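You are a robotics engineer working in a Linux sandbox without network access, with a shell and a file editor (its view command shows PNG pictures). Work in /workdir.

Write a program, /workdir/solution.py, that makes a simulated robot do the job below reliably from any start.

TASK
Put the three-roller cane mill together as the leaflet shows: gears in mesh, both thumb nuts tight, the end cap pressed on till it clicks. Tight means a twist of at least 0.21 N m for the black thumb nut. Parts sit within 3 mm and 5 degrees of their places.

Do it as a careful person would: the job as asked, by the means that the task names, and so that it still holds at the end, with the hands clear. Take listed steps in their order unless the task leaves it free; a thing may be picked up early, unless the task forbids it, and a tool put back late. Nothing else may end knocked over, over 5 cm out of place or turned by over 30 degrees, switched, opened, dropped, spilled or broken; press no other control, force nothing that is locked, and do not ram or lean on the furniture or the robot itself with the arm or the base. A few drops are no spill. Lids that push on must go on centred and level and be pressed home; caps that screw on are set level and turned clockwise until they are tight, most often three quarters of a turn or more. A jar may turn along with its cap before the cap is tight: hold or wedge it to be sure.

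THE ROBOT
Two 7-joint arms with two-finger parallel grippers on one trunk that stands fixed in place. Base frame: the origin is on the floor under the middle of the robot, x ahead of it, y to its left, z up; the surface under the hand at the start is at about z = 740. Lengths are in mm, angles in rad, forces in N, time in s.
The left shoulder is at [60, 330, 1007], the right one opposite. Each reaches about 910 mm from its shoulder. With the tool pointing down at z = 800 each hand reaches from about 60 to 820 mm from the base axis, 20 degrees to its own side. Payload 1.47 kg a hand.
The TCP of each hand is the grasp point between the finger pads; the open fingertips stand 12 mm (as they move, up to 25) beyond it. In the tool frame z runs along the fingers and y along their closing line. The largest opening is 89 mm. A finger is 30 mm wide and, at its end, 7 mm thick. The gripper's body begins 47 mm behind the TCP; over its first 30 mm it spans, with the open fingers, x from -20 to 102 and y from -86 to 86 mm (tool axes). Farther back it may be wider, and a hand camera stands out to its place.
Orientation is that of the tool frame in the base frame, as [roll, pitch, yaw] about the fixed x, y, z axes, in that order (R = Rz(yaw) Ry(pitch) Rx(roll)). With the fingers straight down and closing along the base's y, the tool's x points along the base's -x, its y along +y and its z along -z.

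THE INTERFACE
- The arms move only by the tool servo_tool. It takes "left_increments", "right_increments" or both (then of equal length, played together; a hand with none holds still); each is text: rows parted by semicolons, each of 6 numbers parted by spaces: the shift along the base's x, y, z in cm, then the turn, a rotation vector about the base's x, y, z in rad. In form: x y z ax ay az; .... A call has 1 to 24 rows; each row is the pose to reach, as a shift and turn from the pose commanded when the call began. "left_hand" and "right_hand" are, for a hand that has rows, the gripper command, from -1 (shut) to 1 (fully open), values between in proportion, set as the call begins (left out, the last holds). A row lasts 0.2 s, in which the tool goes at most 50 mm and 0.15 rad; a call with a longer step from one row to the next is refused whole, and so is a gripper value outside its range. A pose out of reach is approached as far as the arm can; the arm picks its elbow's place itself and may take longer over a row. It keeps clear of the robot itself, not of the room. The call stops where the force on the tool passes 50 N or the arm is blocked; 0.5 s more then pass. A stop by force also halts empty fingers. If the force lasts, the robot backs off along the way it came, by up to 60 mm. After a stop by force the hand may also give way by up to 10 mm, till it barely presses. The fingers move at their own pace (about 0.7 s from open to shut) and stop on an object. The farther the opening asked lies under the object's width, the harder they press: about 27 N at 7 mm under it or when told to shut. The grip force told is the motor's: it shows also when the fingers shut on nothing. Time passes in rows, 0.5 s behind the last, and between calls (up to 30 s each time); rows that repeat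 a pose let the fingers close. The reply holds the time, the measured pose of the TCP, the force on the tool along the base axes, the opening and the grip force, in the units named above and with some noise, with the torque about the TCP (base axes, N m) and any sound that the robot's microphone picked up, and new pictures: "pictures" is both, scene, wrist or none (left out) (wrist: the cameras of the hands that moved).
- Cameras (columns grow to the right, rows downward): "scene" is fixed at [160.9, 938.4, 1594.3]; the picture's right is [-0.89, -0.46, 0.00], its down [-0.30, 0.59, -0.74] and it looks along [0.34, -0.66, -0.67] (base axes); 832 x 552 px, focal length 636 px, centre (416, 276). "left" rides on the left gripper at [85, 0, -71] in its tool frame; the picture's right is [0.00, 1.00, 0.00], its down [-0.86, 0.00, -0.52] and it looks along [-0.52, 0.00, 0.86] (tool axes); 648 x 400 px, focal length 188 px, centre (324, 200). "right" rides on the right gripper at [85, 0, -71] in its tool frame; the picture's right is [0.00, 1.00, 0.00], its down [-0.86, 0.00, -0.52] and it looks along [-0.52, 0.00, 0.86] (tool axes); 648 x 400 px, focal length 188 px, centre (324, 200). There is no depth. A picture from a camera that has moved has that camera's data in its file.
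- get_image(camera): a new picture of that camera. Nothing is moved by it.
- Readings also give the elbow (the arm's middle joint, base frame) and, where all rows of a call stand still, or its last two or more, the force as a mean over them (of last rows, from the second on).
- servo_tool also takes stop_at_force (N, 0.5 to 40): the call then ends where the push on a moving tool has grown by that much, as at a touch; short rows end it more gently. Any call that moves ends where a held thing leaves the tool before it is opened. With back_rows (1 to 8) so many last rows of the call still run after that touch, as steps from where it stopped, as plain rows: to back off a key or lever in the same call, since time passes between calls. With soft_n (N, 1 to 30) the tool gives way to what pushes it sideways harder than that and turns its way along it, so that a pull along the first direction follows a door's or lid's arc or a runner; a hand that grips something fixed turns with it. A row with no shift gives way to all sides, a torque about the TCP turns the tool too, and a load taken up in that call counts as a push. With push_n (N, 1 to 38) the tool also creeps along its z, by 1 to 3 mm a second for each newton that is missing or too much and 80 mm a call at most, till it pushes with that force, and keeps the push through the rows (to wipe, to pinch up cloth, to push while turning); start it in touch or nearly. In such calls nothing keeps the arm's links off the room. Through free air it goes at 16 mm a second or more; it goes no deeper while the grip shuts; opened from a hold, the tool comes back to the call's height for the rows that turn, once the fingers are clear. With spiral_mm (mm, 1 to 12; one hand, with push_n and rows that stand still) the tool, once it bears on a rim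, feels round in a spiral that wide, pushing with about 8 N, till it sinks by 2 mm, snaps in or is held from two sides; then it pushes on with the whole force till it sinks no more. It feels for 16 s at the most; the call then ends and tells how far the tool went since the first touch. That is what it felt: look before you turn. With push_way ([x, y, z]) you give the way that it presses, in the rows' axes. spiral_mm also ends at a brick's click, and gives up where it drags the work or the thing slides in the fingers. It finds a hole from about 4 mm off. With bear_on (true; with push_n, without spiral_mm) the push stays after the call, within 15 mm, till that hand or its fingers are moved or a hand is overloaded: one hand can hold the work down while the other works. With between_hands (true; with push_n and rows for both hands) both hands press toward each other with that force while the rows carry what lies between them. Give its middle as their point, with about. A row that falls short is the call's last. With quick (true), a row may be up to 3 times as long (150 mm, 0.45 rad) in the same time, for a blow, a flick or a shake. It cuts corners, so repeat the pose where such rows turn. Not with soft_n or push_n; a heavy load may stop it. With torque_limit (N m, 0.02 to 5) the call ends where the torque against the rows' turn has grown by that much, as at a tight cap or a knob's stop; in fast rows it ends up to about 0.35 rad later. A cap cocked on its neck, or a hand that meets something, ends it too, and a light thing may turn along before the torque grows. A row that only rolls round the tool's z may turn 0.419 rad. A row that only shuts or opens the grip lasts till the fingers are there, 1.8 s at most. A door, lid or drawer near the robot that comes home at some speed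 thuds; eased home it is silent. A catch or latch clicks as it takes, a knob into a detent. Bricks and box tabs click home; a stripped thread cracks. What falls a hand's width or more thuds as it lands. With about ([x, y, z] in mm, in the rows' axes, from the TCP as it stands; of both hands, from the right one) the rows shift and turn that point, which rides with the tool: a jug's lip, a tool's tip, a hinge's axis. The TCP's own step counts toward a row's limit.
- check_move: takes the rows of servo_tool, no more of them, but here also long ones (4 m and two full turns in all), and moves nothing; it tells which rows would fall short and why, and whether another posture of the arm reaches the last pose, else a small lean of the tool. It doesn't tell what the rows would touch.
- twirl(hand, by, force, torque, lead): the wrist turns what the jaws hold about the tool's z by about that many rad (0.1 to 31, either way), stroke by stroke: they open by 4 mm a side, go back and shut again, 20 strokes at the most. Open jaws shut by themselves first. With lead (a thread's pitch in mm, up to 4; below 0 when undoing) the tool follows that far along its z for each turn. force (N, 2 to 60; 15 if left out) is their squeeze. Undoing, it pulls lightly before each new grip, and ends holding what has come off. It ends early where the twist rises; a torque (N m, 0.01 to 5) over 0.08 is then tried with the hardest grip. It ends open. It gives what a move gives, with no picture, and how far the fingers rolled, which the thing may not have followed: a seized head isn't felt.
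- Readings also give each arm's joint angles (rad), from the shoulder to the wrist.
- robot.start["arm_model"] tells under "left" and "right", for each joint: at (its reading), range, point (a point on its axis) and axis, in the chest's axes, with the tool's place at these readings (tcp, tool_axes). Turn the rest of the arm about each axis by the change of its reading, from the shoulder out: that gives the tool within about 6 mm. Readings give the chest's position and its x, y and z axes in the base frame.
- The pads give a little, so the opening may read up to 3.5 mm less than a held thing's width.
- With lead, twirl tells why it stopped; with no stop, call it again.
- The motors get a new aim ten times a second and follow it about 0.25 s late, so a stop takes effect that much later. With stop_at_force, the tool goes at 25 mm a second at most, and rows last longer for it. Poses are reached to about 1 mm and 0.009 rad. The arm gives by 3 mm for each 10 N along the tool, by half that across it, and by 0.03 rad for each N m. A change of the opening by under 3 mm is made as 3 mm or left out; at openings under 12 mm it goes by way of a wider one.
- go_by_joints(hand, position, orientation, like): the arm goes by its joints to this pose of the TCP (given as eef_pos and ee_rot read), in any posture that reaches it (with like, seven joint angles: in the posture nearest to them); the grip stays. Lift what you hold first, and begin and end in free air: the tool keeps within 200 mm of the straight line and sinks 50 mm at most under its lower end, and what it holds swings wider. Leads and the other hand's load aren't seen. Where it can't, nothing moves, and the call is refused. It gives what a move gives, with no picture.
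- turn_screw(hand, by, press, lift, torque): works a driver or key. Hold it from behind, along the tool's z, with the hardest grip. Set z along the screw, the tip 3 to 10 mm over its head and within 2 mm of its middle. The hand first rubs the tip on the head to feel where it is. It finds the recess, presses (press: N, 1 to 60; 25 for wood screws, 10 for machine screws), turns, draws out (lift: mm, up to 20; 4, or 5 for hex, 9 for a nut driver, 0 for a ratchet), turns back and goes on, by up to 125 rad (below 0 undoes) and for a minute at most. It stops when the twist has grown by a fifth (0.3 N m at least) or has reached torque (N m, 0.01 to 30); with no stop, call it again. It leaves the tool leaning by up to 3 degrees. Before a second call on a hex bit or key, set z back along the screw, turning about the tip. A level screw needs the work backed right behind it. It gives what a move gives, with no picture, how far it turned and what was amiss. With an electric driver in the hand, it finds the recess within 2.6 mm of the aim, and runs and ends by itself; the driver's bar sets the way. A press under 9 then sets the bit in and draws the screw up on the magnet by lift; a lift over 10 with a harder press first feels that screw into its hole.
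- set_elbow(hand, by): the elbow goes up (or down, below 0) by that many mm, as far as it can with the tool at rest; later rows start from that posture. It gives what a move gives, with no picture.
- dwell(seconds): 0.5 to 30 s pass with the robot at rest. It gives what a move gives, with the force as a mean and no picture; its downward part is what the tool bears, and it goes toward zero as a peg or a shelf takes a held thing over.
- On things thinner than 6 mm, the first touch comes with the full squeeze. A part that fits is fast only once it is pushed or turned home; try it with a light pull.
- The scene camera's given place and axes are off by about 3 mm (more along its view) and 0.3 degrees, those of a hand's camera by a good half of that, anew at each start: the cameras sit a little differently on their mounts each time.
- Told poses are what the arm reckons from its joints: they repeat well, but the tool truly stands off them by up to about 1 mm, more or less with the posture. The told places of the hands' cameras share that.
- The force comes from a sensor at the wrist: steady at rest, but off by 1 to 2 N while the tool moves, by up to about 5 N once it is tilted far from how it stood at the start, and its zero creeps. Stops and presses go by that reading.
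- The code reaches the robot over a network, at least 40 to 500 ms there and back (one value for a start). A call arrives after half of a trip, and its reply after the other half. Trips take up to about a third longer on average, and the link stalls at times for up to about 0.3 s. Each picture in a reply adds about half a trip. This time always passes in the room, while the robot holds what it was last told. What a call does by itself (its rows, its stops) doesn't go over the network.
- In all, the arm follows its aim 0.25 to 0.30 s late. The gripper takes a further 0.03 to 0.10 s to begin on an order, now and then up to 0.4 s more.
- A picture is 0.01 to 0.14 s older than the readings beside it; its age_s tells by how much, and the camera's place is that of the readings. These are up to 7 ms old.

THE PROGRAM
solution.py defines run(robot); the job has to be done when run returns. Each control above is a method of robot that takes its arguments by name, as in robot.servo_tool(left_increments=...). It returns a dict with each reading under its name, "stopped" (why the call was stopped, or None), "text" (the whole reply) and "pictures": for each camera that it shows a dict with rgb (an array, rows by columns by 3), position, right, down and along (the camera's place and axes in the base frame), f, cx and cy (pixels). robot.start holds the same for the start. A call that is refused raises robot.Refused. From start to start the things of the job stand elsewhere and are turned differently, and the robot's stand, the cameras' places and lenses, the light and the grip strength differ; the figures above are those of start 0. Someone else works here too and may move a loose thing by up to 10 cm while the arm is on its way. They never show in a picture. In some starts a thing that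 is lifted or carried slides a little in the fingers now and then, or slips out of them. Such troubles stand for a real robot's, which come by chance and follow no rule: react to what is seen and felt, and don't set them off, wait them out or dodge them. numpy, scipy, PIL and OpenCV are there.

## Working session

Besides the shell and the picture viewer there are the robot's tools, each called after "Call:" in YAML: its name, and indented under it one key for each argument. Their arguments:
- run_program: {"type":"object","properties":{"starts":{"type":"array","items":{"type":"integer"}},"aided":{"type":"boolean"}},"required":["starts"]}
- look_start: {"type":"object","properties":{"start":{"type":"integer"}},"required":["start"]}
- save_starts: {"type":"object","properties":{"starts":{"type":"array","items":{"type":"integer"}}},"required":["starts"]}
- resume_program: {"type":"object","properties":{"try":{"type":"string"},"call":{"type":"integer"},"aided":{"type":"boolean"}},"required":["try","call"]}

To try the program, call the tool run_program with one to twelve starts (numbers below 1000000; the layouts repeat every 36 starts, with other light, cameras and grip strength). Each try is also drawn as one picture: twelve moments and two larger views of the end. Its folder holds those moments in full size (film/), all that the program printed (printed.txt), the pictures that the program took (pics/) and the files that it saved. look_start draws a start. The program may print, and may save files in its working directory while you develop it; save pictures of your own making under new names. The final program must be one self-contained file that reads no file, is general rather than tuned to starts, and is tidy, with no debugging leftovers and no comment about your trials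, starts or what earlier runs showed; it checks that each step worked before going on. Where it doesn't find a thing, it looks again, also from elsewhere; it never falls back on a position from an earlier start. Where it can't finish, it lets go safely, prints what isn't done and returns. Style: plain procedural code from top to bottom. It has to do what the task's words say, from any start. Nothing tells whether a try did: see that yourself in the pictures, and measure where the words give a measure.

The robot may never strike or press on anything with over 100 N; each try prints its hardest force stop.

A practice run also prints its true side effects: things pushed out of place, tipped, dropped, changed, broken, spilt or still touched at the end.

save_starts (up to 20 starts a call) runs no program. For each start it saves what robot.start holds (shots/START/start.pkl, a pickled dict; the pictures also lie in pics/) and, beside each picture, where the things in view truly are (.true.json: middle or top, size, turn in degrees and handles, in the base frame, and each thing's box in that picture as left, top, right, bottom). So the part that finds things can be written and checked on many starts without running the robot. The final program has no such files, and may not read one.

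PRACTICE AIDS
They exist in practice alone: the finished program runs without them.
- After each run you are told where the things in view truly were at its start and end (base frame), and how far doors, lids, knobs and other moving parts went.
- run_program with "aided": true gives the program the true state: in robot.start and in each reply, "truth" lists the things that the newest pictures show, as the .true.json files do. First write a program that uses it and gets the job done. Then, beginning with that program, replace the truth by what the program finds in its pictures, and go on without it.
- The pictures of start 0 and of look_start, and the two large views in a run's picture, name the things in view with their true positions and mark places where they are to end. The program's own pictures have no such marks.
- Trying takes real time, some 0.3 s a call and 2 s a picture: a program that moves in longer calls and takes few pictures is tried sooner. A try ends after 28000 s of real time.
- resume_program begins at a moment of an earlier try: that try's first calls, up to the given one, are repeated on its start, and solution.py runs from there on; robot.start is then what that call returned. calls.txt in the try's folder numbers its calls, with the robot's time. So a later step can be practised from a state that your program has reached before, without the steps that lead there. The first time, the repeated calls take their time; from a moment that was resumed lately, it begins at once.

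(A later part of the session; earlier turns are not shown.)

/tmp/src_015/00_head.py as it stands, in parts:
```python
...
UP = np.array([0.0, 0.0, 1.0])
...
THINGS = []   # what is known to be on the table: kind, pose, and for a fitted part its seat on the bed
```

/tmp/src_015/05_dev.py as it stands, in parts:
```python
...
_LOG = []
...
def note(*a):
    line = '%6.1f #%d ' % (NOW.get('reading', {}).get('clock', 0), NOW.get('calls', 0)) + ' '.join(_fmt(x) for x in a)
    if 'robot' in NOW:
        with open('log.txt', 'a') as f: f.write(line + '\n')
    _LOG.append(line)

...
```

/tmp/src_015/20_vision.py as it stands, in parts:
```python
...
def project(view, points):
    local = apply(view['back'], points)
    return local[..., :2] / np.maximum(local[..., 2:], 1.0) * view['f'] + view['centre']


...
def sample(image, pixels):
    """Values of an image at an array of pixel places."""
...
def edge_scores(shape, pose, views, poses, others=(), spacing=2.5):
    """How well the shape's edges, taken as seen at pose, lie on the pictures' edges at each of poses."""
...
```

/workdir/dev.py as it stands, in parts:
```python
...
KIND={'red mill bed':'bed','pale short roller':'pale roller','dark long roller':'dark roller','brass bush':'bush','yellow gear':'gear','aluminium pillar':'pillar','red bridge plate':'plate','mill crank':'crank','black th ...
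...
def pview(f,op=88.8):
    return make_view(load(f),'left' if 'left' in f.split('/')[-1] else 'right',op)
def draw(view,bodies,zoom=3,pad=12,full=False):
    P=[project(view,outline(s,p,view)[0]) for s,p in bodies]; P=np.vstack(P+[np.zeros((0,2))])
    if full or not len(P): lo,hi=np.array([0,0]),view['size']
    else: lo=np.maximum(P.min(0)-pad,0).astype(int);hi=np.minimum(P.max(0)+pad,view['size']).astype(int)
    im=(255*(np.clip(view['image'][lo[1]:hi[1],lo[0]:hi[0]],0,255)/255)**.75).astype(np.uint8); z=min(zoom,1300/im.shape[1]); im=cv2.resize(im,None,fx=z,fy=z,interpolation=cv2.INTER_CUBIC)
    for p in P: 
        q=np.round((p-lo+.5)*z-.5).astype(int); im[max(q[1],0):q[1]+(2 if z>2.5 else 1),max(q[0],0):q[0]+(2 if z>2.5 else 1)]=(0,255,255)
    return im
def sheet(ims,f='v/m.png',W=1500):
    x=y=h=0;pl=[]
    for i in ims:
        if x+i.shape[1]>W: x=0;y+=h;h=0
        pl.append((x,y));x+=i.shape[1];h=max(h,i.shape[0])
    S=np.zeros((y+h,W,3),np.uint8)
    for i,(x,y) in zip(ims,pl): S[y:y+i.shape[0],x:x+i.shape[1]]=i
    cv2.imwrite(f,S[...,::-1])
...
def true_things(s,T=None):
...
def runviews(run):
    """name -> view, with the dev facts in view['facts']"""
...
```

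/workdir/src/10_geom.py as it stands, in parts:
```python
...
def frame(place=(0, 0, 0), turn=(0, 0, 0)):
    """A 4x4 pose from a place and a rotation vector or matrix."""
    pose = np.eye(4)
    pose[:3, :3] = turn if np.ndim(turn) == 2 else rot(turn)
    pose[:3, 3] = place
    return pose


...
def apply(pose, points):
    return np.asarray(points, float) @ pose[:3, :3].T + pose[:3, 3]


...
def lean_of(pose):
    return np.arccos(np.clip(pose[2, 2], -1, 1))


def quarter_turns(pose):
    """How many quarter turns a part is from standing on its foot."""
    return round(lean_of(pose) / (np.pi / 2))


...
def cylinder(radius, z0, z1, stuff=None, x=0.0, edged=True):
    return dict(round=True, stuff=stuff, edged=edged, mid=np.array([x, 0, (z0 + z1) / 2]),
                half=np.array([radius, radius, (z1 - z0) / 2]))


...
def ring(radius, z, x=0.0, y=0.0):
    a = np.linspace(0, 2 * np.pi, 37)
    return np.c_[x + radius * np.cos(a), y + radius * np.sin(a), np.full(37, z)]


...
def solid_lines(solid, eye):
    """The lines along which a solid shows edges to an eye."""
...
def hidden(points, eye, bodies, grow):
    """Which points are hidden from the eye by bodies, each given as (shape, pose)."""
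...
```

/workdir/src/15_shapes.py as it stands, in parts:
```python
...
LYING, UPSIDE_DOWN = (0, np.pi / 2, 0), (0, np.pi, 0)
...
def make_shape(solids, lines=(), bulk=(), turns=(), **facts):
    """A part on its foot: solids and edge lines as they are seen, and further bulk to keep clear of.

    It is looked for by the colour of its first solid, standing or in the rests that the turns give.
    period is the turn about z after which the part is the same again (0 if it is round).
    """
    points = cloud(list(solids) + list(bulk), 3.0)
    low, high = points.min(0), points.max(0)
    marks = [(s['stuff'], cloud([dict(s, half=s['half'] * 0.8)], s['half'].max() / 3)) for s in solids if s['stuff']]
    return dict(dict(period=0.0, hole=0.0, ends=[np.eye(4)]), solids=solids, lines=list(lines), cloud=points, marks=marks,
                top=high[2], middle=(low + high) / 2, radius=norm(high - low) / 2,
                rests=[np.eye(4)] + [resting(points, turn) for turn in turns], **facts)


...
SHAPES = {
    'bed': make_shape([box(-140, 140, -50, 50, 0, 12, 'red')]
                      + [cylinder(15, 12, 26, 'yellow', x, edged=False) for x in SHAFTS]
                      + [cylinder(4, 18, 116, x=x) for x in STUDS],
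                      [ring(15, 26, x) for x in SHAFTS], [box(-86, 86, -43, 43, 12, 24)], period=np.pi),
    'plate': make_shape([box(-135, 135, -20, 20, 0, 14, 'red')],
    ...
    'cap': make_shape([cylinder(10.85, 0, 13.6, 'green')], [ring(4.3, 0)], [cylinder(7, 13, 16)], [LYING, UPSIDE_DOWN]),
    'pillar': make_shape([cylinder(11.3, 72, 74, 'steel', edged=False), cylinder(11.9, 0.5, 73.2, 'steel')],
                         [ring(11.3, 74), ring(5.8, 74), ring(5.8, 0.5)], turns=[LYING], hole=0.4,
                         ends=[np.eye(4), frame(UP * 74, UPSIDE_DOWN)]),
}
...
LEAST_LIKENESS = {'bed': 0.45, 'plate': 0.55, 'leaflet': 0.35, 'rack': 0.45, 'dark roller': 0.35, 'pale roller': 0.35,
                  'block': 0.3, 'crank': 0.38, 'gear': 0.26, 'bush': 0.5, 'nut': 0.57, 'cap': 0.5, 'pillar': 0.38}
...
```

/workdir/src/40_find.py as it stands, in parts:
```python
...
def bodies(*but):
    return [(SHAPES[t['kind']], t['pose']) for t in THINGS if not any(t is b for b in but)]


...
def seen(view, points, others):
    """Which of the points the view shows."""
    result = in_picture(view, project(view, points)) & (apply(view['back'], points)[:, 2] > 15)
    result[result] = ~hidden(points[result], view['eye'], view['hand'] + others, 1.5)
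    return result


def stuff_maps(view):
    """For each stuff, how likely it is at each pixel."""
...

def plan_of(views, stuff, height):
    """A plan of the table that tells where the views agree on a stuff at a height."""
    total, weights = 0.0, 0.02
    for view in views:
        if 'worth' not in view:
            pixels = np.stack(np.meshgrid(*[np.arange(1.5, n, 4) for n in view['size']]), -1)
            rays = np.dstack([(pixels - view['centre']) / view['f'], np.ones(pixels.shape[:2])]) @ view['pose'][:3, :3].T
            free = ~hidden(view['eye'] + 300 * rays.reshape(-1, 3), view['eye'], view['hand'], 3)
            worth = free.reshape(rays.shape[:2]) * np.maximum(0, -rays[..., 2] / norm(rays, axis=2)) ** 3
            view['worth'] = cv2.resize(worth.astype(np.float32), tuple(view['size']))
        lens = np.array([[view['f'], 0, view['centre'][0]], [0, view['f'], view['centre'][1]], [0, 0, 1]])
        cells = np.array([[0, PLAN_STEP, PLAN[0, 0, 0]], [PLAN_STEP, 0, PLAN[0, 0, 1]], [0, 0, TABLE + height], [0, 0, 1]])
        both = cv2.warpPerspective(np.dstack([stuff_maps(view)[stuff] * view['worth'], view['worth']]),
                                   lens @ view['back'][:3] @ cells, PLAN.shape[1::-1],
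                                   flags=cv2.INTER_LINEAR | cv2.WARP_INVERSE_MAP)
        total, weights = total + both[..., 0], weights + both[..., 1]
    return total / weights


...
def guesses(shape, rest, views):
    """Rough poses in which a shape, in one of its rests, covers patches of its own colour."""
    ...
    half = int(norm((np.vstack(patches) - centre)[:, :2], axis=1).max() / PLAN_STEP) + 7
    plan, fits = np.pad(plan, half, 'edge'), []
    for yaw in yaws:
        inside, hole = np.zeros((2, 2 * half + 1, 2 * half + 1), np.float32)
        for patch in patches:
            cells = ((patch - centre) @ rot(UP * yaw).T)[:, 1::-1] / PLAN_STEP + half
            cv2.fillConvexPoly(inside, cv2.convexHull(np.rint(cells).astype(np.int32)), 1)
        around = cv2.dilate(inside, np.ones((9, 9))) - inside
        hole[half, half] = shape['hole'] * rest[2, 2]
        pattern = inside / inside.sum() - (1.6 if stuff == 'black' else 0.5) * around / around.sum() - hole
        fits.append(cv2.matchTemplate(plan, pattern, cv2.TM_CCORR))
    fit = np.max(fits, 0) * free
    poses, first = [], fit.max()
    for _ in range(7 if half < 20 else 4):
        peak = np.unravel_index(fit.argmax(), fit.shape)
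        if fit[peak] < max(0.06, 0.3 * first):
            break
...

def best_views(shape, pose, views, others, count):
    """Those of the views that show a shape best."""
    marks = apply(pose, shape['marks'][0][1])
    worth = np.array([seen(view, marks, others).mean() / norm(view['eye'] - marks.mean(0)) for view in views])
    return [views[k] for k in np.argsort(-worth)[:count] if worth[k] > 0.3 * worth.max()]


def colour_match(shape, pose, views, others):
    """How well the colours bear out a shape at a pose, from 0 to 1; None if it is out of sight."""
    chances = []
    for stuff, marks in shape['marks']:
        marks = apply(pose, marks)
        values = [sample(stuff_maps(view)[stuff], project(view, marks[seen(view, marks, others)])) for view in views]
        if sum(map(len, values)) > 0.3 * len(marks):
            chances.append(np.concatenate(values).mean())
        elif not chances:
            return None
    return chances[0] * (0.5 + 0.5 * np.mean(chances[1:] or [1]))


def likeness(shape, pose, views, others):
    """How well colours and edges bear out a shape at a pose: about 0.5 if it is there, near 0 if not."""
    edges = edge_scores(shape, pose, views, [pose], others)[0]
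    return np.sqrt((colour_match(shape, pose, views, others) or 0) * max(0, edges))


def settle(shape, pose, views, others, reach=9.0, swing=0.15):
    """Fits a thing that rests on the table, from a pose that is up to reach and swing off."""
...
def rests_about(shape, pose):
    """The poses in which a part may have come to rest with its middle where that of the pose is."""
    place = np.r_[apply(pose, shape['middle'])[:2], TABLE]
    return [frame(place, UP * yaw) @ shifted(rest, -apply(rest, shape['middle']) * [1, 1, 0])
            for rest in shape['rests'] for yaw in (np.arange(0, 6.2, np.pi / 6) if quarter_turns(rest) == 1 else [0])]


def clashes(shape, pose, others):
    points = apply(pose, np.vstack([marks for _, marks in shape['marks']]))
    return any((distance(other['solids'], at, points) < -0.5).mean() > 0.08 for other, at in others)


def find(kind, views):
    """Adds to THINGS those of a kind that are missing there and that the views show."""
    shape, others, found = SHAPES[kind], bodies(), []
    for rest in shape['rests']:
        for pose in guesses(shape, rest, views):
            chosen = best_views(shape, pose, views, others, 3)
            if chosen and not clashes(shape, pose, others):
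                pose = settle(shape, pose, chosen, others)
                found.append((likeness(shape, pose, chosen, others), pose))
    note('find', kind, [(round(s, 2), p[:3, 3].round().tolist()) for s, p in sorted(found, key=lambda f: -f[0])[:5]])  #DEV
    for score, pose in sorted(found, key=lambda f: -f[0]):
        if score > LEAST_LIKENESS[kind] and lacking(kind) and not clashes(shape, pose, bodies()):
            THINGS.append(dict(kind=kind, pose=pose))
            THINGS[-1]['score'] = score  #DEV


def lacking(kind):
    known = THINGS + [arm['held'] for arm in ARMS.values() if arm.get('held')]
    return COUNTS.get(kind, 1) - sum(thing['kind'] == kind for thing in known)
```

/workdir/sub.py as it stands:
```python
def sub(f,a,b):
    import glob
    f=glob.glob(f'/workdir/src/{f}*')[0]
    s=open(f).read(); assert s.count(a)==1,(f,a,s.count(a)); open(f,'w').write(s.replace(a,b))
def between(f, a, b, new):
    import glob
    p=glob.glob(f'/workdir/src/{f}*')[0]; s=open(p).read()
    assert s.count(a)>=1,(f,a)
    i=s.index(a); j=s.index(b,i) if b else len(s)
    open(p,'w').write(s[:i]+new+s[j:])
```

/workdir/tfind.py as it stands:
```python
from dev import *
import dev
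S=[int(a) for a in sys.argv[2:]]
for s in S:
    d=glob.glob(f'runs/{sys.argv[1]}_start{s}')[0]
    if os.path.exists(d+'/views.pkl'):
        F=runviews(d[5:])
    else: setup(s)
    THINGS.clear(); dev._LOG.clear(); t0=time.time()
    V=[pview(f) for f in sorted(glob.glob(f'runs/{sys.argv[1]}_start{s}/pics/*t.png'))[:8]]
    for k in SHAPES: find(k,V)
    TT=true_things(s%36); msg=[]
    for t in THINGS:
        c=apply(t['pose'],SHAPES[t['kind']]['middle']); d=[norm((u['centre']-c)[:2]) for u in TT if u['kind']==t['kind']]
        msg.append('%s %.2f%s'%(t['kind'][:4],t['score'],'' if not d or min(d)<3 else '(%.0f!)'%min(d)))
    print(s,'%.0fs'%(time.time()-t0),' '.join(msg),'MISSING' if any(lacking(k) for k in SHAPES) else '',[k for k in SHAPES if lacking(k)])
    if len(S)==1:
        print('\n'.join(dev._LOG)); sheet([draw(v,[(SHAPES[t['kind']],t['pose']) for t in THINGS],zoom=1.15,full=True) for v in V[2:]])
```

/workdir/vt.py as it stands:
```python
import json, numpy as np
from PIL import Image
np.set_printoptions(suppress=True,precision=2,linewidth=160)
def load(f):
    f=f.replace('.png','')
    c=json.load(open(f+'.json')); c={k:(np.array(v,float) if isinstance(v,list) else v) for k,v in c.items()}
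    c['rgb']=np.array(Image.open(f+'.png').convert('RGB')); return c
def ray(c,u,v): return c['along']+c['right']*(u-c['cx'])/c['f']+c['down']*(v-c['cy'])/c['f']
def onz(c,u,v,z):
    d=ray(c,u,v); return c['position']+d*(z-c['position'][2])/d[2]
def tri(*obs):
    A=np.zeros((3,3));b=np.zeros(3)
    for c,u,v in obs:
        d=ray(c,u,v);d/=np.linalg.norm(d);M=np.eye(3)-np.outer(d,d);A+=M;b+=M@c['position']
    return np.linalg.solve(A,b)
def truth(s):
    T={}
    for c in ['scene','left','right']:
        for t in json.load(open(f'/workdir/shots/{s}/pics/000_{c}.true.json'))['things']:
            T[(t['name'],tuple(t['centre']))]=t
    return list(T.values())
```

```bash
cd /workdir && ls runs/015_start6/pics | head -12; grep -h find runs/015_start6/log.txt | head -14 | cut -c1-250; sed -i 's/\[:8\]\]/[:int(os.environ.get("N",6))]]/' tfind.py; (timeout 500 python tfind.py 015 4 6 9 > /tmp/a.txt &  timeout 500 python tfind.py 015 10 11 8 12 > /tmp/b.txt; wait; cat /tmp/a.txt /tmp/b.txt)
```

```text
000_left.json
000_left.png
000_right.json
000_right.png
000_scene.json
000_scene.png
007_right.json
007_right.png
011_left.json
011_left.png
014_left.json
014_left.png
  29.4 #12 find bed [((0.67), [540.0, 253.0, 741.0]), ((0.3), [541.0, 156.0, 741.0]), ((0.29), [540.0, 349.0, 741.0]), ((0.15), [394.0, 224.0, 740.0])]
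  29.4 #12 find plate [((0.84), [396.0, 220.0, 740.0]), ((0.5), [355.0, 308.0, 740.0]), ((0.49), [437.0, 132.0, 740.0]), ((0.32), [819.0, 177.0, 740.0])]
  29.4 #12 find leaflet [((0.64), [782.0, 249.0, 745.0]), ((0.32), [767.0, 319.0, 743.0]), ((0.29), [857.0, -7.0, 743.0]), ((0.25), [834.0, 77.0, 743.0]), ((0.25), [792.0, 407.0, 743.0])]
  29.4 #12 find rack [((0.75), [610.0, 553.0, 740.0]), ((0.49), [610.0, 633.0, 741.0]), ((0.48), [610.0, 473.0, 740.0]), ((0.21), [536.0, 570.0, 740.0])]
  29.4 #12 find dark roller [((0.58), [717.0, 512.0, 740.0]), ((0.25), [713.0, 495.0, 740.0]), ((0.22), [710.0, 472.0, 762.0]), ((0.2), [709.0, 524.0, 740.0]), ((0.19), [727.0, 561.0, 761.0])]
  29.4 #12 find pale roller [((0.5), [568.0, 567.0, 762.0]), ((0.42), [486.0, 629.0, 740.0]), ((0.38), [478.0, 564.0, 761.0]), ((0.22), [481.0, 614.0, 740.0]), ((0.17), [535.0, 576.0, 740.0])]
  29.4 #12 find block [((0.25), [409.0, -102.0, 740.0]), ((0.21), [384.0, -102.0, 740.0]), ((0.11), [295.0, -442.0, 740.0]), ((0.06), [495.0, 605.0, 740.0]), ((0.04), [529.0, -453.0, 740.0])]
  29.4 #12 find crank [((0.51), [428.0, 4.0, 741.0]), ((0.51), [428.0, 4.0, 742.0]), ((0.32), [406.0, -112.0, 741.0]), ((0.32), [406.0, -112.0, 743.0]), ((0.24), [415.0, -66.0, 742.0])]
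  29.4 #12 find gear [((0.49), [511.0, -201.0, 740.0]), ((0.49), [696.0, -180.0, 740.0]), ((0.47), [697.0, 93.0, 740.0]), ((0.2), [674.0, 420.0, 740.0]), ((0.18), [693.0, 66.0, 740.0])]
  29.4 #12 find bush [((0.82), [673.0, 417.0, 741.0]), ((0.79), [636.0, 320.0, 740.0]), ((0.79), [429.0, 400.0, 740.0])]
  29.4 #12 find nut [((0.73), [682.0, -55.0, 740.0]), ((0.71), [485.0, -44.0, 740.0])]
  29.4 #12 find cap [((0.79), [546.0, -0.0, 740.0]), ((0.29), [820.0, -434.0, 740.0]), ((0.25), [861.0, -424.0, 740.0])]
  29.4 #12 find pillar [((0.61), [506.0, 442.0, 740.0]), ((0.53), [417.0, 499.0, 741.0]), ((0.3), [821.0, 30.0, 740.0]), ((0.18), [843.0, 660.0, 740.0]), ((0.1), [760.0, 390.0, 740.0])]
 107.8 #48 find pale roller [((0.36), [489.0, 630.0, 740.0]), ((0.17), [493.0, 615.0, 740.0]), ((0.16), [486.0, 644.0, 740.0]), ((0.14), [456.0, -419.0, 762.0]), ((0.14), [543.0, -444.0, 762.0])]
4 17s bed 0.71 plat 0.80 leaf 0.64 rack 0.73 dark 0.51(3!) pale 0.55(4!) pale 0.44 bloc 0.60 cran 0.46 gear 0.48(3!) gear 0.48 gear 0.41 bush 0.80 bush 0.79 bush 0.75(4!) nut 0.72 nut 0.72 cap 0.80 pill 0.43(4!) MISSING ['pillar']
6 19s bed 0.67 plat 0.84 leaf 0.64 rack 0.75 dark 0.58 pale 0.50(3!) pale 0.42 cran 0.51 gear 0.49 gear 0.49 gear 0.47 bush 0.82 bush 0.79 bush 0.79 nut 0.73 nut 0.71 cap 0.79 pill 0.51 pill 0.42 MISSING ['block']
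9 17s bed 0.72 plat 0.84 leaf 0.63 rack 0.66 dark 0.52 pale 0.46 pale 0.45 bloc 0.61 cran 0.59 gear 0.45 gear 0.45 gear 0.43 bush 0.79 bush 0.75 nut 0.75 nut 0.68 cap 0.82 pill 0.46 pill 0.41 MISSING ['bush']
10 19s bed 0.68 plat 0.74 leaf 0.55 rack 0.66 dark 0.41(3!) pale 0.43 pale 0.42 cran 0.51 gear 0.44 gear 0.43 gear 0.37 bush 0.74 bush 0.73 bush 0.57 nut 0.76 nut 0.65 cap 0.79 pill 0.43 pill 0.41 MISSING ['block']
11 18s bed 0.69 plat 0.81 rack 0.73 dark 0.53(4!) pale 0.46(3!) pale 0.46(3!) bloc 0.63 cran 0.44 gear 0.41 gear 0.39 gear 0.30 bush 0.78 bush 0.77 bush 0.76 nut 0.81 nut 0.75 cap 0.80 pill 0.51(3!) pill 0.46(222!) MISSING ['leaflet']
8 19s bed 0.70 plat 0.82 leaf 0.63 rack 0.74 dark 0.60 pale 0.47 pale 0.47 bloc 0.63 cran 0.49 gear 0.51 gear 0.47 gear 0.44 bush 0.81 bush 0.77 bush 0.73 nut 0.83 nut 0.82 cap 0.82 pill 0.48 pill 0.41  []
12 15s bed 0.67(4!) plat 0.81 leaf 0.66 rack 0.74 dark 0.75 pale 0.46(3!) pale 0.43 bloc 0.60 cran 0.61 gear 0.50(4!) gear 0.44 gear 0.39 bush 0.77(3!) bush 0.77(4!) bush 0.76(4!) nut 0.80 nut 0.79(3!) cap 0.80 pill 0.51 pill 0.44  []
```

```bash
cd /workdir && cat > t.py <<'EOF'
from dev import *
import dev
ims=[]
for s in (4,9,11):
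    runviews(f'015_start{s}'); THINGS.clear(); dev._LOG.clear()
    V=[pview(f) for f in sorted(glob.glob(f'runs/015_start{s}/pics/*t.png'))[:6]]
    for k in SHAPES: find(k,V)
    for l in dev._LOG:
        if any(w in l for w in ('pillar','leaflet','bush')): print(l[:220])
    for t in true_things(s):
        if t['kind'] in('pillar','bush'):
            sh=SHAPES[t['kind']]; others=[(SHAPES[o['kind']],o['pose']) for o in THINGS if norm(o['pose'][:2,3]-t['pose'][:2,3])>15]
            ch=best_views(sh,t['pose'],V,others,3); p=settle(sh,t['pose'],ch,others)
            cm=[np.concatenate([sample(stuff_maps(v)[st],project(v,apply(p,m)[seen(v,apply(p,m),others)])) for v in ch]).mean() for st,m in sh['marks']]
            print(s,t['kind'],t['centre'],len(ch),'like %.2f'%likeness(sh,p,ch,others),'edges',edge_scores(sh,p,ch,[p],others),np.round(cm,2))
            if t['kind']=='pillar' or s==9: ims+=[draw(v,[(sh,p)],3,14) for v in ch]
    if s==11: ims+=[draw(v,[(SHAPES[t['kind']],t['pose']) for t in THINGS],zoom=1.1,full=True) for v in V[3:5]]
sheet(ims)
EOF
python t.py
```

```text
   0.0 #0 find leaflet [((0.64), [810.0, 137.0, 743.0]), ((0.23), [366.0, 452.0, 743.0]), ((0.22), [367.0, 491.0, 743.0]), ((0.17), [399.0, 252.0, 743.0]), ((0.17), [784.0, -121.0, 743.0])]
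   0.0 #0 find bush [((0.8), [461.0, 161.0, 740.0]), ((0.79), [483.0, 234.0, 740.0]), ((0.75), [481.0, 623.0, 740.0]), ((0.65), [480.0, 625.0, 762.0]), ((0.64), [480.0, 625.0, 762.0])]
   0.0 #0 find pillar [((0.43), [618.0, 621.0, 740.0]), ((0.18), [809.0, 225.0, 740.0]), ((0.15), [824.0, 341.0, 740.0]), ((0.15), [803.0, 158.0, 740.0]), ((0.14), [785.0, 114.0, 740.0])]
4 bush [485. 232. 751.] 3 like 0.79 edges [0.68] [0.91]
4 bush [485. 621. 751.] 3 like 0.76 edges [0.61] [0.93]
4 bush [462. 160. 751.] 3 like 0.81 edges [0.69] [0.95]
4 pillar [850. 414. 777.] 2 like 0.33 edges [0.36] [0.5  0.22]
4 pillar [622. 618. 777.] 3 like 0.42 edges [0.38] [0.65 0.42]
   0.0 #0 find leaflet [((0.63), [805.0, 221.0, 744.0]), ((0.24), [930.0, -58.0, 743.0]), ((0.22), [785.0, 287.0, 743.0]), ((0.22), [790.0, 117.0, 742.0]), ((0.21), [814.0, 375.0, 743.0])]
   0.0 #0 find bush [((0.79), [702.0, 257.0, 740.0]), ((0.75), [495.0, 663.0, 740.0]), ((0.67), [495.0, 663.0, 762.0]), ((0.67), [495.0, 663.0, 762.0]), ((0.63), [703.0, 253.0, 762.0])]
   0.0 #0 find pillar [((0.46), [483.0, 363.0, 740.0]), ((0.41), [723.0, 326.0, 740.0]), ((0.36), [877.0, 8.0, 740.0]), ((0.31), [239.0, -461.0, 752.0]), ((0.3), [210.0, -388.0, 752.0])]
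9 bush [703. 255. 751.] 3 like 0.79 edges [0.67] [0.93]
9 bush [540. 425. 751.] 3 like 0.60 edges [0.47] [0.78]
9 bush [496. 661. 751.] 3 like 0.74 edges [0.59] [0.94]
9 pillar [724. 325. 777.] 3 like 0.40 edges [0.4] [0.6  0.35]
9 pillar [483. 361. 777.] 3 like 0.45 edges [0.45] [0.69 0.3 ]
   0.0 #0 find leaflet [((0.27), [429.0, 287.0, 743.0]), ((0.24), [472.0, -62.0, 744.0]), ((0.23), [472.0, -16.0, 742.0]), ((0.19), [448.0, 93.0, 743.0]), ((0.19), [426.0, 239.0, 741.0])]
   0.0 #0 find bush [((0.78), [755.0, 336.0, 740.0]), ((0.77), [728.0, 402.0, 740.0]), ((0.76), [746.0, 467.0, 739.0]), ((0.66), [730.0, 402.0, 762.0]), ((0.65), [730.0, 402.0, 762.0])]
   0.0 #0 find pillar [((0.51), [547.0, 354.0, 740.0]), ((0.46), [890.0, 317.0, 752.0]), ((0.46), [958.0, 333.0, 752.0]), ((0.43), [879.0, 70.0, 752.0]), ((0.42), [926.0, 260.0, 752.0])]
11 bush [757. 337. 751.] 3 like 0.78 edges [0.66] [0.93]
11 bush [748. 468. 751.] 3 like 0.74 edges [0.59] [0.92]
11 bush [729. 403. 751.] 3 like 0.78 edges [0.64] [0.95]
11 pillar [548. 357. 777.] 3 like 0.51 edges [0.53] [0.77 0.27]
11 pillar [712. 266. 777.] 3 like 0.39 edges [0.43] [0.56 0.28]
```

View /workdir/v/m.png

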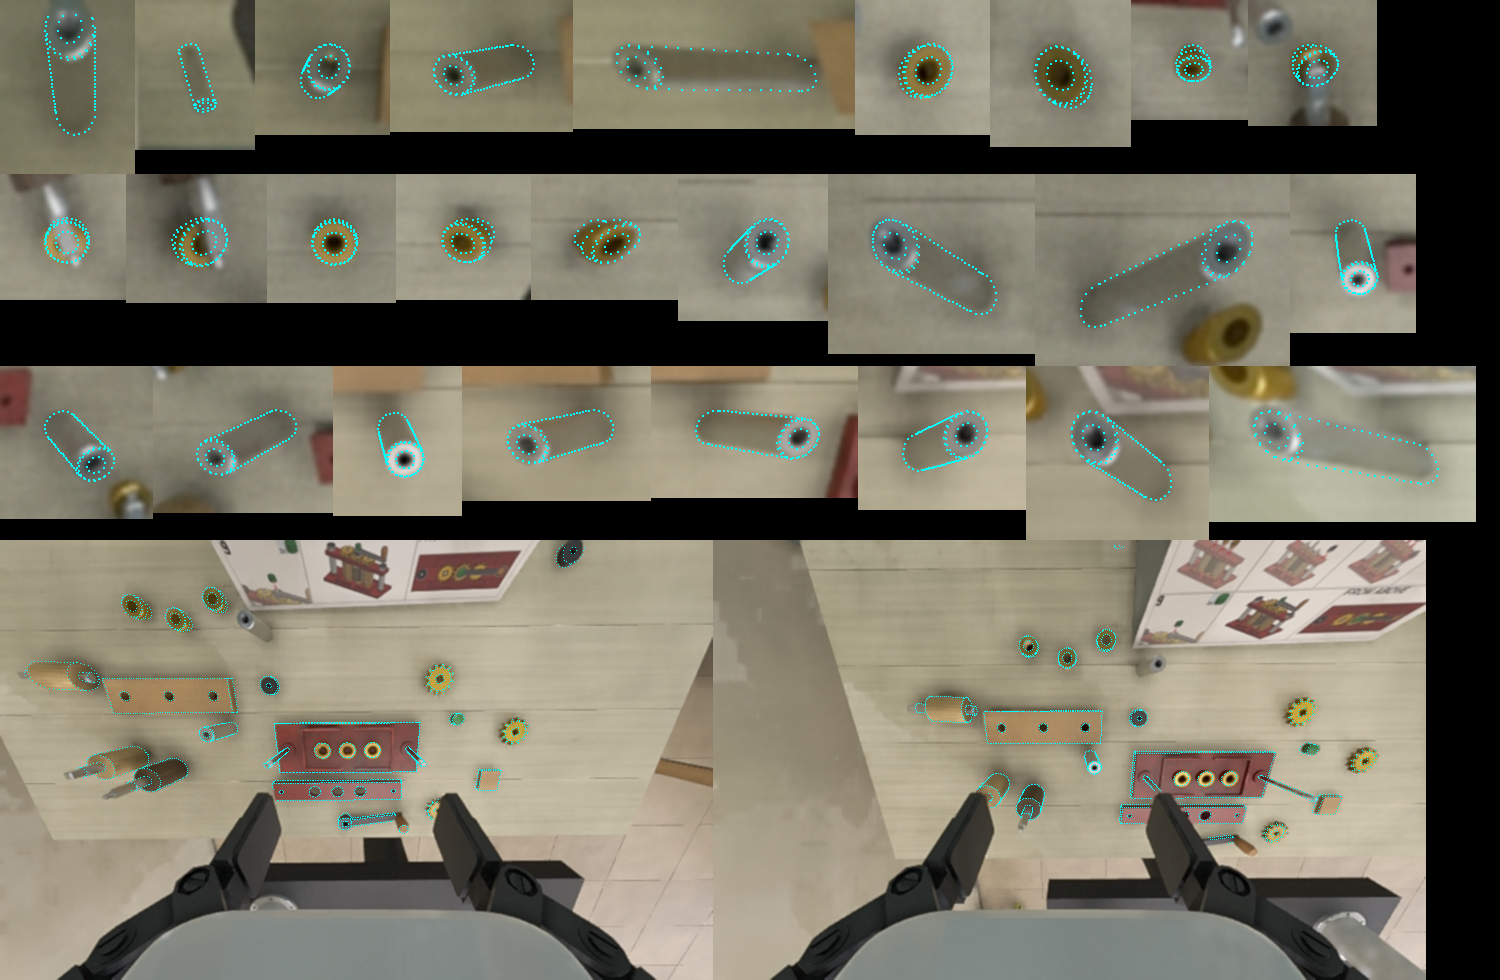

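```bash
cd /workdir && cat > /tmp/e.py <<'EOF'
from sub import *
sub('15',"return dict(dict(period=0.0, hole=0.0, ends=[np.eye(4)]),","return dict(dict(period=0.0, shiny=False, ends=[np.eye(4)]),")
sub('15',"""    'pillar': make_shape([cylinder(11.3, 72, 74, 'steel', edged=False), cylinder(11.9, 0.5, 73.2, 'steel')],
                         [ring(11.3, 74), ring(5.8, 74), ring(5.8, 0.5)], turns=[LYING], hole=0.4,
                         ends=[np.eye(4), frame(UP * 74, UPSIDE_DOWN)]),""",
"""    'pillar': make_shape([cylinder(11.3, z, z + 2, 'steel', edged=False) for z in (72, 0)] + [cylinder(11.9, 0.7, 73.3, 'steel')],
                         [ring(11.3, 74), ring(5.8, 74), ring(5.8, 0.5)], turns=[LYING], shiny=True,
                         ends=[np.eye(4), frame(UP * 74, UPSIDE_DOWN)]),""")
sub('40',"hole[half, half] = shape['hole'] * rest[2, 2]","hole[half, half] = 0.4 * shape['shiny'] * rest[2, 2]")
sub('40',"""def plan_of(views, stuff, height):
    \"\"\"A plan of the table that tells where the views agree on a stuff at a height.\"\"\"
    total, weights = 0.0, 0.02
    for view in views:
        if 'worth' not in view:
            pixels = np.stack(np.meshgrid(*[np.arange(1.5, n, 4) for n in view['size']]), -1)
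            rays = np.dstack([(pixels - view['centre']) / view['f'], np.ones(pixels.shape[:2])]) @ view['pose'][:3, :3].T
            free = ~hidden(view['eye'] + 300 * rays.reshape(-1, 3), view['eye'], view['hand'], 3)
            worth = free.reshape(rays.shape[:2]) * np.maximum(0, -rays[..., 2] / norm(rays, axis=2)) ** 3
            view['worth'] = cv2.resize(worth.astype(np.float32), tuple(view['size']))
        lens""","""def pixel_worth(view):
    \"\"\"How much each pixel tells of what is new on the table: most from straight above, nothing where a known thing is.\"\"\"
    if 'worth' not in view:
        pixels = np.stack(np.meshgrid(*[np.arange(1.5, n, 4) for n in view['size']]), -1)
        rays = np.dstack([(pixels - view['centre']) / view['f'], np.ones(pixels.shape[:2])]) @ view['pose'][:3, :3].T
        free = ~hidden(view['eye'] + 300 * rays.reshape(-1, 3), view['eye'], view['hand'], 3)
        worth = free.reshape(rays.shape[:2]) * np.maximum(0, -rays[..., 2] / norm(rays, axis=2)) ** 3
        view['worth'] = cv2.resize(worth.astype(np.float32), tuple(view['size']))
    worth = view['worth'].copy()
    for shape, pose in bodies():
        for solid in shape['solids']:
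            corners = apply(pose, np.vstack(solid_lines(solid, np.zeros(3))[:2]))
            if apply(view['back'], corners)[:, 2].min() > 5:
                cv2.fillConvexPoly(worth, cv2.convexHull(np.rint(project(view, corners)).astype(np.int32)), 0)
    return worth


def plan_of(views, stuff, height):
    \"\"\"A plan of the table that tells where the views agree on a stuff at a height.\"\"\"
    total, weights = 0.0, 0.02
    for view in views:
        worth = pixel_worth(view)
        lens""")
sub('40',"np.dstack([stuff_maps(view)[stuff] * view['worth'], view['worth']])","np.dstack([stuff_maps(view)[stuff] * worth, worth])")
sub('40',"""def best_views(shape, pose, views, others, count):
    \"\"\"Those of the views that show a shape best.\"\"\"
    marks = apply(pose, shape['marks'][0][1])
""","""def marks_of(shape, pose):
    \"\"\"Points of a shape, by the stuff that they show. A shiny part shows its own only where it faces up.\"\"\"
    marks = [(stuff, apply(pose, points)) for stuff, points in shape['marks']]
    points = np.vstack([points for _, points in marks])
    return [(marks[0][0], points[points[:, 2] > points[:, 2].max() - 6])] if shape['shiny'] else marks


def best_views(shape, pose, views, others, count):
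    \"\"\"Those of the views that show a shape best.\"\"\"
    marks = marks_of(shape, pose)[0][1]
""")
sub('40',"""    for stuff, marks in shape['marks']:
        marks = apply(pose, marks)
        values""","""    for stuff, marks in marks_of(shape, pose):
        values""")
sub('40',"""def clashes(""","""def identify(shape, pose, views, others):
    \"\"\"Fits a squat part, which may have come to rest in any way, near a pose.\"\"\"
    fits = [settle(shape, rest, views, others, 6, 0.26) for rest in rests_about(shape, pose)]
    return max(fits, key=lambda fit: edge_scores(shape, fit, views, [fit], others)[0] + 0.03 * quarter_turns(fit))


def clashes(""")
between('40','def find(kind, views):','def lacking','''def find(kind, views):
    """Adds to THINGS those of a kind that are missing there and that the views show."""
    shape, others, found = SHAPES[kind], bodies(), []
    for rest in shape['rests'][:1] if shape['squat'] else shape['rests']:
        for pose in guesses(shape, rest, views):
            chosen = best_views(shape, pose, views, others, 3)
            if chosen and not clashes(shape, pose, others):
                pose = settle(shape, pose, chosen, others)
                if shape['squat'] and 0.25 < likeness(shape, pose, chosen, others) < LEAST_LIKENESS[kind] + 0.1:
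                    pose = identify(shape, pose, chosen, others)
                found.append((likeness(shape, pose, chosen, others), pose))
    note('find', kind, [(round(s, 2), p[:3, 3].round().tolist(), quarter_turns(p)) for s, p in sorted(found, key=lambda f: -f[0])[:5]])  #DEV
    for score, pose in sorted(found, key=lambda f: -f[0]):
        if score > LEAST_LIKENESS[kind] and lacking(kind) and not clashes(shape, pose, bodies()):
            THINGS.append(dict(kind=kind, pose=pose))
            THINGS[-1]['score'] = score  #DEV


''')
sub('15',"top=high[2], middle=(low + high) / 2, radius=norm(high - low) / 2,","top=high[2], middle=(low + high) / 2, radius=norm(high - low) / 2, squat=bool(turns) and high[2] < 30,")
EOF
PYTHONPATH=. python /tmp/e.py; (timeout 500 python tfind.py 015 4 6 9 2 > /tmp/a.txt &  timeout 500 python tfind.py 015 10 11 8 12 > /tmp/b.txt; wait; cat /tmp/a.txt /tmp/b.txt)
```

```text
4 16s bed 0.71 plat 0.80 leaf 0.64 rack 0.73 dark 0.51(3!) pale 0.55(4!) pale 0.44 bloc 0.60 cran 0.46 gear 0.48(3!) gear 0.48 gear 0.41 bush 0.80 bush 0.79 bush 0.75(4!) nut 0.72 nut 0.72 cap 0.80 pill 0.51(4!) pill 0.40  []
6 19s bed 0.67 plat 0.84 leaf 0.64 rack 0.75 dark 0.58 pale 0.50(3!) pale 0.42 cran 0.51 gear 0.49 gear 0.49 gear 0.47 bush 0.82 bush 0.79 bush 0.79 nut 0.73 nut 0.71 cap 0.79 pill 0.61 pill 0.53 MISSING ['block']
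9 18s bed 0.72 plat 0.84 leaf 0.63 rack 0.66 dark 0.52 pale 0.46 pale 0.45 bloc 0.61 cran 0.59 gear 0.45 gear 0.45 gear 0.43 bush 0.79 bush 0.75 bush 0.63 nut 0.75 nut 0.68 cap 0.82 pill 0.56 pill 0.49  []
2 16s bed 0.72 plat 0.85 leaf 0.48 rack 0.73 dark 0.52 pale 0.46 pale 0.44 bloc 0.63 cran 0.50 gear 0.59 gear 0.55 gear 0.47 bush 0.78 bush 0.77 bush 0.77 nut 0.81 nut 0.80 cap 0.81 pill 0.58 pill 0.55  []
10 20s bed 0.68 plat 0.74 leaf 0.55 rack 0.66 dark 0.41(3!) pale 0.43 pale 0.42 cran 0.51 gear 0.44 gear 0.43 gear 0.37 bush 0.74 bush 0.73 bush 0.57 nut 0.76 nut 0.63 cap 0.79 pill 0.53 pill 0.51 MISSING ['block']
11 20s bed 0.69 plat 0.81 leaf 0.45 rack 0.73 dark 0.53(4!) pale 0.46(3!) pale 0.46(3!) bloc 0.63 cran 0.44 gear 0.41 gear 0.39 gear 0.30 bush 0.78 bush 0.77 bush 0.76 nut 0.81 nut 0.75 cap 0.80 pill 0.64(3!) pill 0.48  []
8 18s bed 0.70 plat 0.82 leaf 0.63 rack 0.74 dark 0.60 pale 0.47 pale 0.47 bloc 0.63 cran 0.49 gear 0.51 gear 0.47 gear 0.44 bush 0.81 bush 0.77 bush 0.73 nut 0.83 nut 0.82 cap 0.82 pill 0.62 pill 0.48  []
12 14s bed 0.67(4!) plat 0.81 leaf 0.66 rack 0.74 dark 0.75 pale 0.46(3!) pale 0.43 bloc 0.60 cran 0.61 gear 0.50(4!) gear 0.44 gear 0.39 bush 0.77(3!) bush 0.77(4!) bush 0.76(4!) nut 0.80 nut 0.79(3!) cap 0.80 pill 0.64 pill 0.53  []
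```

```bash
cd /workdir && cat > tchaos.py <<'EOF'
from dev import *
import dev
ims=[]
for s in [int(a) for a in sys.argv[1:]]:
    V=runviews(f'016_start{s}'); ks=sorted(V)[-4:]; views=[V[k] for k in ks]
    THINGS[:]=[t for t in views[0]['facts']['things'] if 'fake' not in t] if 'things' in views[0]['facts'] else []
    n=len(THINGS); dev._LOG.clear(); t0=time.time()
    T={}
    for f in sorted(glob.glob(f'runs/016_start{s}/truth_*.pkl'))[-4:]:
        for t in pickle.load(open(f,'rb')): T[(t['name'],*np.round(np.array(t['centre'])/10))]=t
    for k in SHAPES:
        if lacking(k): find(k,views)
    print(s,'%.0fs'%(time.time()-t0),'MISSING',[(k,lacking(k)) for k in SHAPES if lacking(k)])
    for l in dev._LOG: print('   ',l[15:230])
    for t in THINGS[n:]:
        sh=SHAPES[t['kind']]; c=apply(t['pose'],sh['middle']); U=[u for u in T.values() if KIND.get(u['name'])==t['kind']]
        u=min(U,key=lambda u:norm(u['centre']-c)) if U else None
        print('  ',t['kind'],'%.2f'%t['score'],'lean %.0f'%np.degrees(lean_of(t['pose'])),u and (u['tilt'],(c-u['centre']).round()))
        ims.append(draw(best_views(sh,t['pose'],views,[],1)[0],[(sh,t['pose'])],3,14))
    print('   truth', [(KIND.get(u['name']),u['centre'],u['tilt']) for u in T.values() if u['tilt']>3])
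sheet(ims,'v/m%s.png'%sys.argv[1])
EOF
(python tchaos.py 0 3 > /tmp/a.txt & python tchaos.py 5 12 > /tmp/b.txt; wait; cat /tmp/a.txt /tmp/b.txt)
```

```text
0 10s MISSING [('bush', 1)]
    bush [((0.69), [616.0, 548.0, 762.0], 2), ((0.64), [564.0, 516.0, 751.0], 1), ((0.49), [485.0, 417.0, 762.0], 2)]
    nut [((0.78), [573.0, -6.0, 740.0], 0), ((0.72), [527.0, 132.0, 740.0], 0), ((0.6), [330.0, 99.0, 755.0], 1)]
    cap [((0.78), [524.0, -28.0, 740.0], 0)]
    pillar [((0.56), [250.0, -335.0, 753.0], 1), ((0.52), [214.0, -399.0, 752.0], 1), ((0.5), [455.0, 80.0, 752.0], 1), ((0.5), [523.0, 50.0, 753.0], 1), ((0.5), [544.0, 348.0, 752.0], 1)]
   bush 0.69 lean 180 (180, array([ 1.,  1., -0.]))
   bush 0.64 lean 70 (70, array([1., 2., 1.]))
   nut 0.78 lean 0 (0, array([0., 2., 1.]))
   nut 0.72 lean 0 (0, array([1., 1., 1.]))
   cap 0.78 lean 0 None
   pillar 0.56 lean 90 (90, array([-256., -429.,    0.]))
   truth [('bush', [482.0, 415.0, 754.0], 70), ('bush', [615.0, 547.0, 751.0], 180), ('bush', [568.0, 523.0, 754.0], 70), ('pillar', [488.0, 62.0, 752.0], 90), ('pillar', [506.0, 351.0, 752.0], 90), ('crank', [422.0, 105.0, 767.0], 5)]
3 13s MISSING [('nut', 1)]
    crank [((0.42), [331.0, -260.0, 756.0], 1), ((0.31), [349.0, -262.0, 756.0], 1), ((0.31), [372.0, -138.0, 754.0], 1), ((0.29), [345.0, -130.0, 756.0], 1), ((0.25), [356.0, -167.0, 742.0], 0)]
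    bush [((0.69), [551.0, 434.0, 762.0], 2), ((0.65), [424.0, 294.0, 762.0], 2), ((0.62), [628.0, 166.0, 740.0], 0)]
    nut [((0.62), [470.0, -64.0, 740.0], 0), ((0.55), [473.0, -155.0, 755.0], 2), ((0.21), [287.0, -90.0, 740.0], 0)]
    cap [((0.67), [328.0, -127.0, 740.0], 0), ((0.24), [781.0, 782.0, 740.0], 0), ((0.18), [806.0, 782.0, 740.0], 0), ((0.16), [816.0, 815.0, 740.0], 0)]
    pillar [((0.55), [612.0, 200.0, 752.0], 1), ((0.55), [655.0, 266.0, 754.0], 1), ((0.53), [581.0, 267.0, 753.0], 1), ((0.53), [234.0, -365.0, 752.0], 1), ((0.51), [729.0, 257.0, 753.0], 1)]
   crank 0.42 lean 90 (87, array([ 0., -2., -0.]))
   bush 0.69 lean 180 (180, array([ 1., -2., -0.]))
   bush 0.65 lean 180 (180, array([ 2., -3.,  0.]))
   bush 0.62 lean 0 (180, array([-0., -4., -0.]))
   nut 0.62 lean 0 (0, array([ 2., -1.,  1.]))
   cap 0.67 lean 0 None
   pillar 0.55 lean 90 (90, array([ 1., -2.,  1.]))
   pillar 0.55 lean 91 (90, array([ 1., -2.,  1.]))
   truth [('bush', [422.0, 297.0, 751.0], 180), ('bush', [550.0, 436.0, 751.0], 180), ('bush', [628.0, 170.0, 751.0], 180), ('pillar', [691.0, 264.0, 752.0], 90), ('pillar', [596.0, 236.0, 752.0], 90), ('crank', [366.0, -203.0, 754.0], 87)]
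5 13s MISSING [('crank', 1), ('bush', 1), ('nut', 1)]
    block [((0.64), [535.0, -199.0, 740.0], 0), ((0.17), [483.0, 63.0, 740.0], 0)]
    crank [((0.16), [485.0, 19.0, 739.0], 0), ((0.13), [491.0, 22.0, 740.0], 0), ((0.07), [612.0, 416.0, 755.0], 1), ((0.06), [644.0, 313.0, 758.0], 1), ((0.04), [648.0, 311.0, 737.0], 0)]
    bush [((0.68), [538.0, 351.0, 762.0], 2), ((0.53), [512.0, -39.0, 762.0], 2), ((0.48), [495.0, 404.0, 762.0], 2)]
    nut [((0.76), [648.0, 311.0, 740.0], 0), ((0.49), [485.0, 18.0, 755.0], 2)]
    cap [((0.63), [478.0, 143.0, 740.0], 0), ((0.15), [819.0, 838.0, 740.0], 0)]
    pillar [((0.52), [252.0, -335.0, 752.0], 1), ((0.5), [215.0, -399.0, 752.0], 1), ((0.44), [662.0, -43.0, 751.0], 1), ((0.41), [717.0, 320.0, 752.0], 1), ((0.4), [310.0, -116.0, 740.0], 0)]
   block 0.64 lean 0 None
   bush 0.68 lean 180 (180, array([ 2.,  2., -0.]))
   bush 0.53 lean 180 (70, array([-0.,  2., -3.]))
   nut 0.76 lean 0 (0, array([1., 3., 0.]))
   cap 0.63 lean 0 None
   pillar 0.52 lean 90 (90, array([-391., -324.,    0.]))
   pillar 0.44 lean 91 (90, array([ 1.,  1., -1.]))
   truth [('bush', [512.0, -41.0, 754.0], 70), ('bush', [536.0, 349.0, 751.0], 180), ('bush', [495.0, 403.0, 754.0], 70), ('pillar', [624.0, -43.0, 752.0], 90), ('pillar', [753.0, 312.0, 752.0], 90), ('crank', [542.0, 70.0, 771.0], 91), ('nut', [484.0, 16.0, 747.0], 180)]
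12 10s MISSING [('nut', 1)]
    bush [((0.66), [527.0, 329.0, 762.0], 2), ((0.57), [612.0, 321.0, 762.0], 2), ((0.53), [623.0, 446.0, 762.0], 2)]
    nut [((0.71), [533.0, 276.0, 740.0], 0), ((0.33), [609.0, -21.0, 740.0], 0)]
    cap [((0.65), [594.0, -30.0, 740.0], 0)]
    pillar [((0.53), [245.0, -347.0, 752.0], 1), ((0.48), [546.0, 470.0, 752.0], 1), ((0.47), [205.0, -417.0, 752.0], 1), ((0.38), [264.0, -329.0, 752.0], 1), ((0.32), [241.0, -465.0, 752.0], 1)]
   bush 0.66 lean 180 (180, array([ 1., -4., -0.]))
   bush 0.57 lean 180 (70, array([ 0., -2., -3.]))
   bush 0.53 lean 180 (70, array([ 2., -2., -3.]))
   nut 0.71 lean 0 (0, array([ 1., -4.,  0.]))
   cap 0.65 lean 0 None
   pillar 0.53 lean 90 (0, array([-348., -781.,  -25.]))
   truth [('bush', [612.0, 323.0, 754.0], 70), ('bush', [526.0, 333.0, 751.0], 180), ('bush', [621.0, 448.0, 754.0], 70), ('pillar', [580.0, 485.0, 752.0], 90), ('crank', [743.0, -7.0, 767.0], 5), ('nut', [615.0, -16.0, 756.0], 90)]
```

```bash
cd /workdir && grep -h -A3 "held fresh" runs/016_start3/log.txt | cut -c1-110 | head -24; grep -H TROUBLE runs/01[156]*/log.txt | cut -c1-120
```

```text
  65.2 #21 held fresh bush change [0.27, 0.02, 0.04] [-0.03, -0.18, 0.0] share 0.79 edges 0.68
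  66.6 #22   follow left 3 <524.7 483.5 789.8|180.0 0.0 -29.9> err [0.5, 0.3, -1.1] F [-0.1, 0.0, -0.9] op 32.
  66.6 #22 travel left heights [53, 54, 54, 54, 56, 59, 56, 109]
  73.3 #24   follow left 26 <534.3 423.0 870.3|-179.5 -62.8 -107.2> err [-0.7, 0.0, 0.3] F [0.1, 0.1, -0.7] op
--
  98.5 #40 held fresh bush change [0.05, -0.06, 0.02] [0.02, -0.12, 0.0] share 0.70 edges 0.67
  99.9 #41   follow left 3 <378.8 456.5 790.5|179.9 -0.4 15.3> err [-0.1, -0.2, 0.4] F [-0.2, 0.2, -0.7] op 31
  99.9 #41 travel left heights [52, 91, 124, 97, 49, 93]
 107.7 #43   follow left 29 <457.5 285.2 870.0|-179.7 -63.1 -2.9> err [0.5, 0.2, 0.0] F [-0.3, -0.8, -0.6] op 
--
 133.9 #59 held fresh bush change [0.62, 0.15, 0.05] [-0.02, -0.13, -0.0] share 0.74 edges 0.60
 135.3 #60   follow left 3 <684.0 329.5 789.8|-179.9 0.2 -120.0> err [0.6, -0.5, -1.0] F [-0.2, -0.3, -0.7] op
 135.3 #60 travel left heights [96, 128, 118, 127, 108, 91]
 140.6 #61   follow left 22 <633.5 153.5 829.5|179.5 -62.8 -106.2> err [-0.5, 0.5, -0.5] F [0.3, 0.3, -0.8] op
--
 164.7 #77 held fresh pillar change [1.73, -0.07, -0.02] [-0.35, 0.05, -0.0] share 0.71 edges 0.61
 166.1 #78   follow left 3 <681.9 272.5 828.1|179.9 -0.1 -15.1> err [0.0, -0.3, -0.2] F [-0.4, 0.0, -1.0] op 2
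 166.1 #78 travel left heights [91, 106, 143, 160, 143, 130]
 170.9 #79   follow left 19 <676.5 264.2 870.2|179.9 -63.0 -2.4> err [0.5, 0.2, 0.2] F [-0.2, -0.9, -1.0] op 2
--
 190.3 #94 held fresh pillar change [0.77, -0.19, -0.02] [-0.34, 0.08, 0.0] share 0.65 edges 0.53
 191.8 #95   follow left 3 <650.5 213.5 829.3|179.8 0.3 -30.0> err [-1.0, -0.2, -0.2] F [-0.4, 0.0, -0.8] op 2
 191.8 #95 travel left heights [91, 92, 92, 92, 91, 89, 87, 84, 93, 96, 92]
 200.6 #97   follow left 35 <631.4 236.9 830.0|-179.6 -52.0 103.6> err [0.4, -0.1, 0.0] F [0.1, 0.0, -0.8] op 
runs/011_start3/log.txt: 238.5 #121 TROUBLE the bush is not where it was
runs/011_start5/log.txt:1008.8 #335 TROUBLE the mill does not look as it should
runs/011_start5/log.txt:1064.2 #353 TROUBLE no crank is found that a hand can take
runs/011_start5/log.txt:1104.4 #373 TROUBLE no crank is found that a hand can take
runs/011_start5/log.txt:1133.7 #383 TROUBLE the mill does not look as it should
runs/011_start7/log.txt: 347.9 #136 TROUBLE the bush does not go in
runs/011_start7/log.txt: 440.8 #177 TROUBLE the bush is not where it was
runs/011_start7/log.txt:1120.5 #341 TROUBLE the mill does not look as it should
runs/011_start7/log.txt:1177.2 #359 TROUBLE no crank is found that a hand can take
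runs/011_start7/log.txt:1220.3 #379 TROUBLE no crank is found that a hand can take
runs/011_start7/log.txt:1250.4 #390 TROUBLE no crank is found that a hand can take
runs/015_start10/log.txt:  28.3 #12 TROUBLE no dark roller is found that a hand can take
runs/015_start10/log.txt:  60.3 #22 TROUBLE no dark roller is found that a hand can take
runs/015_start10/log.txt:  97.0 #42 TROUBLE no dark roller is found that a hand can take
runs/015_start10/log.txt: 120.9 #52 TROUBLE no dark roller is found that a hand can take
runs/015_start11/log.txt: 118.2 #55 TROUBLE the pale roller slipped out of the fingers
runs/015_start11/log.txt: 258.6 #125 TROUBLE the left arm was stopped on its way
runs/015_start11/log.txt: 317.5 #154 TROUBLE no plate is found that a hand can take
runs/015_start11/log.txt: 342.2 #165 TROUBLE no plate is found that a hand can take
runs/015_start11/log.txt: 378.6 #185 TROUBLE no plate is found that a hand can take
runs/015_start11/log.txt: 403.6 #196 TROUBLE no plate is found that a hand can take
runs/015_start2/log.txt:  28.2 #12 TROUBLE no dark roller is found that a hand can take
runs/015_start2/log.txt:  60.1 #22 TROUBLE no dark roller is found that a hand can take
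runs/015_start2/log.txt:  95.4 #42 TROUBLE no dark roller is found that a hand can take
runs/015_start2/log.txt: 120.5 #53 TROUBLE no dark roller is found that a hand can take
runs/015_start4/log.txt: 213.0 #97 TROUBLE no pillar is found that a hand can take
runs/015_start4/log.txt: 235.2 #108 TROUBLE no pillar is found that a hand can take
runs/015_start4/log.txt:1025.0 #371 TROUBLE the cap is not where it was
runs/015_start4/log.txt:1065.3 #390 TROUBLE the right arm fell short
runs/015_start6/log.txt:  85.0 #37 TROUBLE the left arm was stopped on its way
runs/015_start6/log.txt:1059.0 #338 TROUBLE the left arm was stopped on its way
runs/015_start8/log.txt: 277.9 #122 TROUBLE the bush is not where it was
runs/015_start8/log.txt: 632.4 #214 TROUBLE the right arm was stopped on its way
runs/015_start8/log.txt: 654.0 #224 TROUBLE no nut is found that a hand can take
runs/015_start8/log.txt: 700.5 #244 TROUBLE no nut is found that a hand can take
runs/015_start8/log.txt: 730.3 #254 TROUBLE no nut is found that a hand can take
runs/015_start9/log.txt:  81.5 #34 TROUBLE the left arm was stopped on its way
runs/015_start9/log.txt: 168.7 #84 TROUBLE the left arm was stopped on its way
runs/015_start9/log.txt: 209.0 #98 TROUBLE the right arm fell short
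runs/015_start9/log.txt: 261.0 #121 TROUBLE the right arm fell short
runs/015_start9/log.txt: 294.8 #134 TROUBLE the right arm fell short
runs/016_start12/log.txt:  79.6 #23 TROUBLE the left arm was stopped on its way
```

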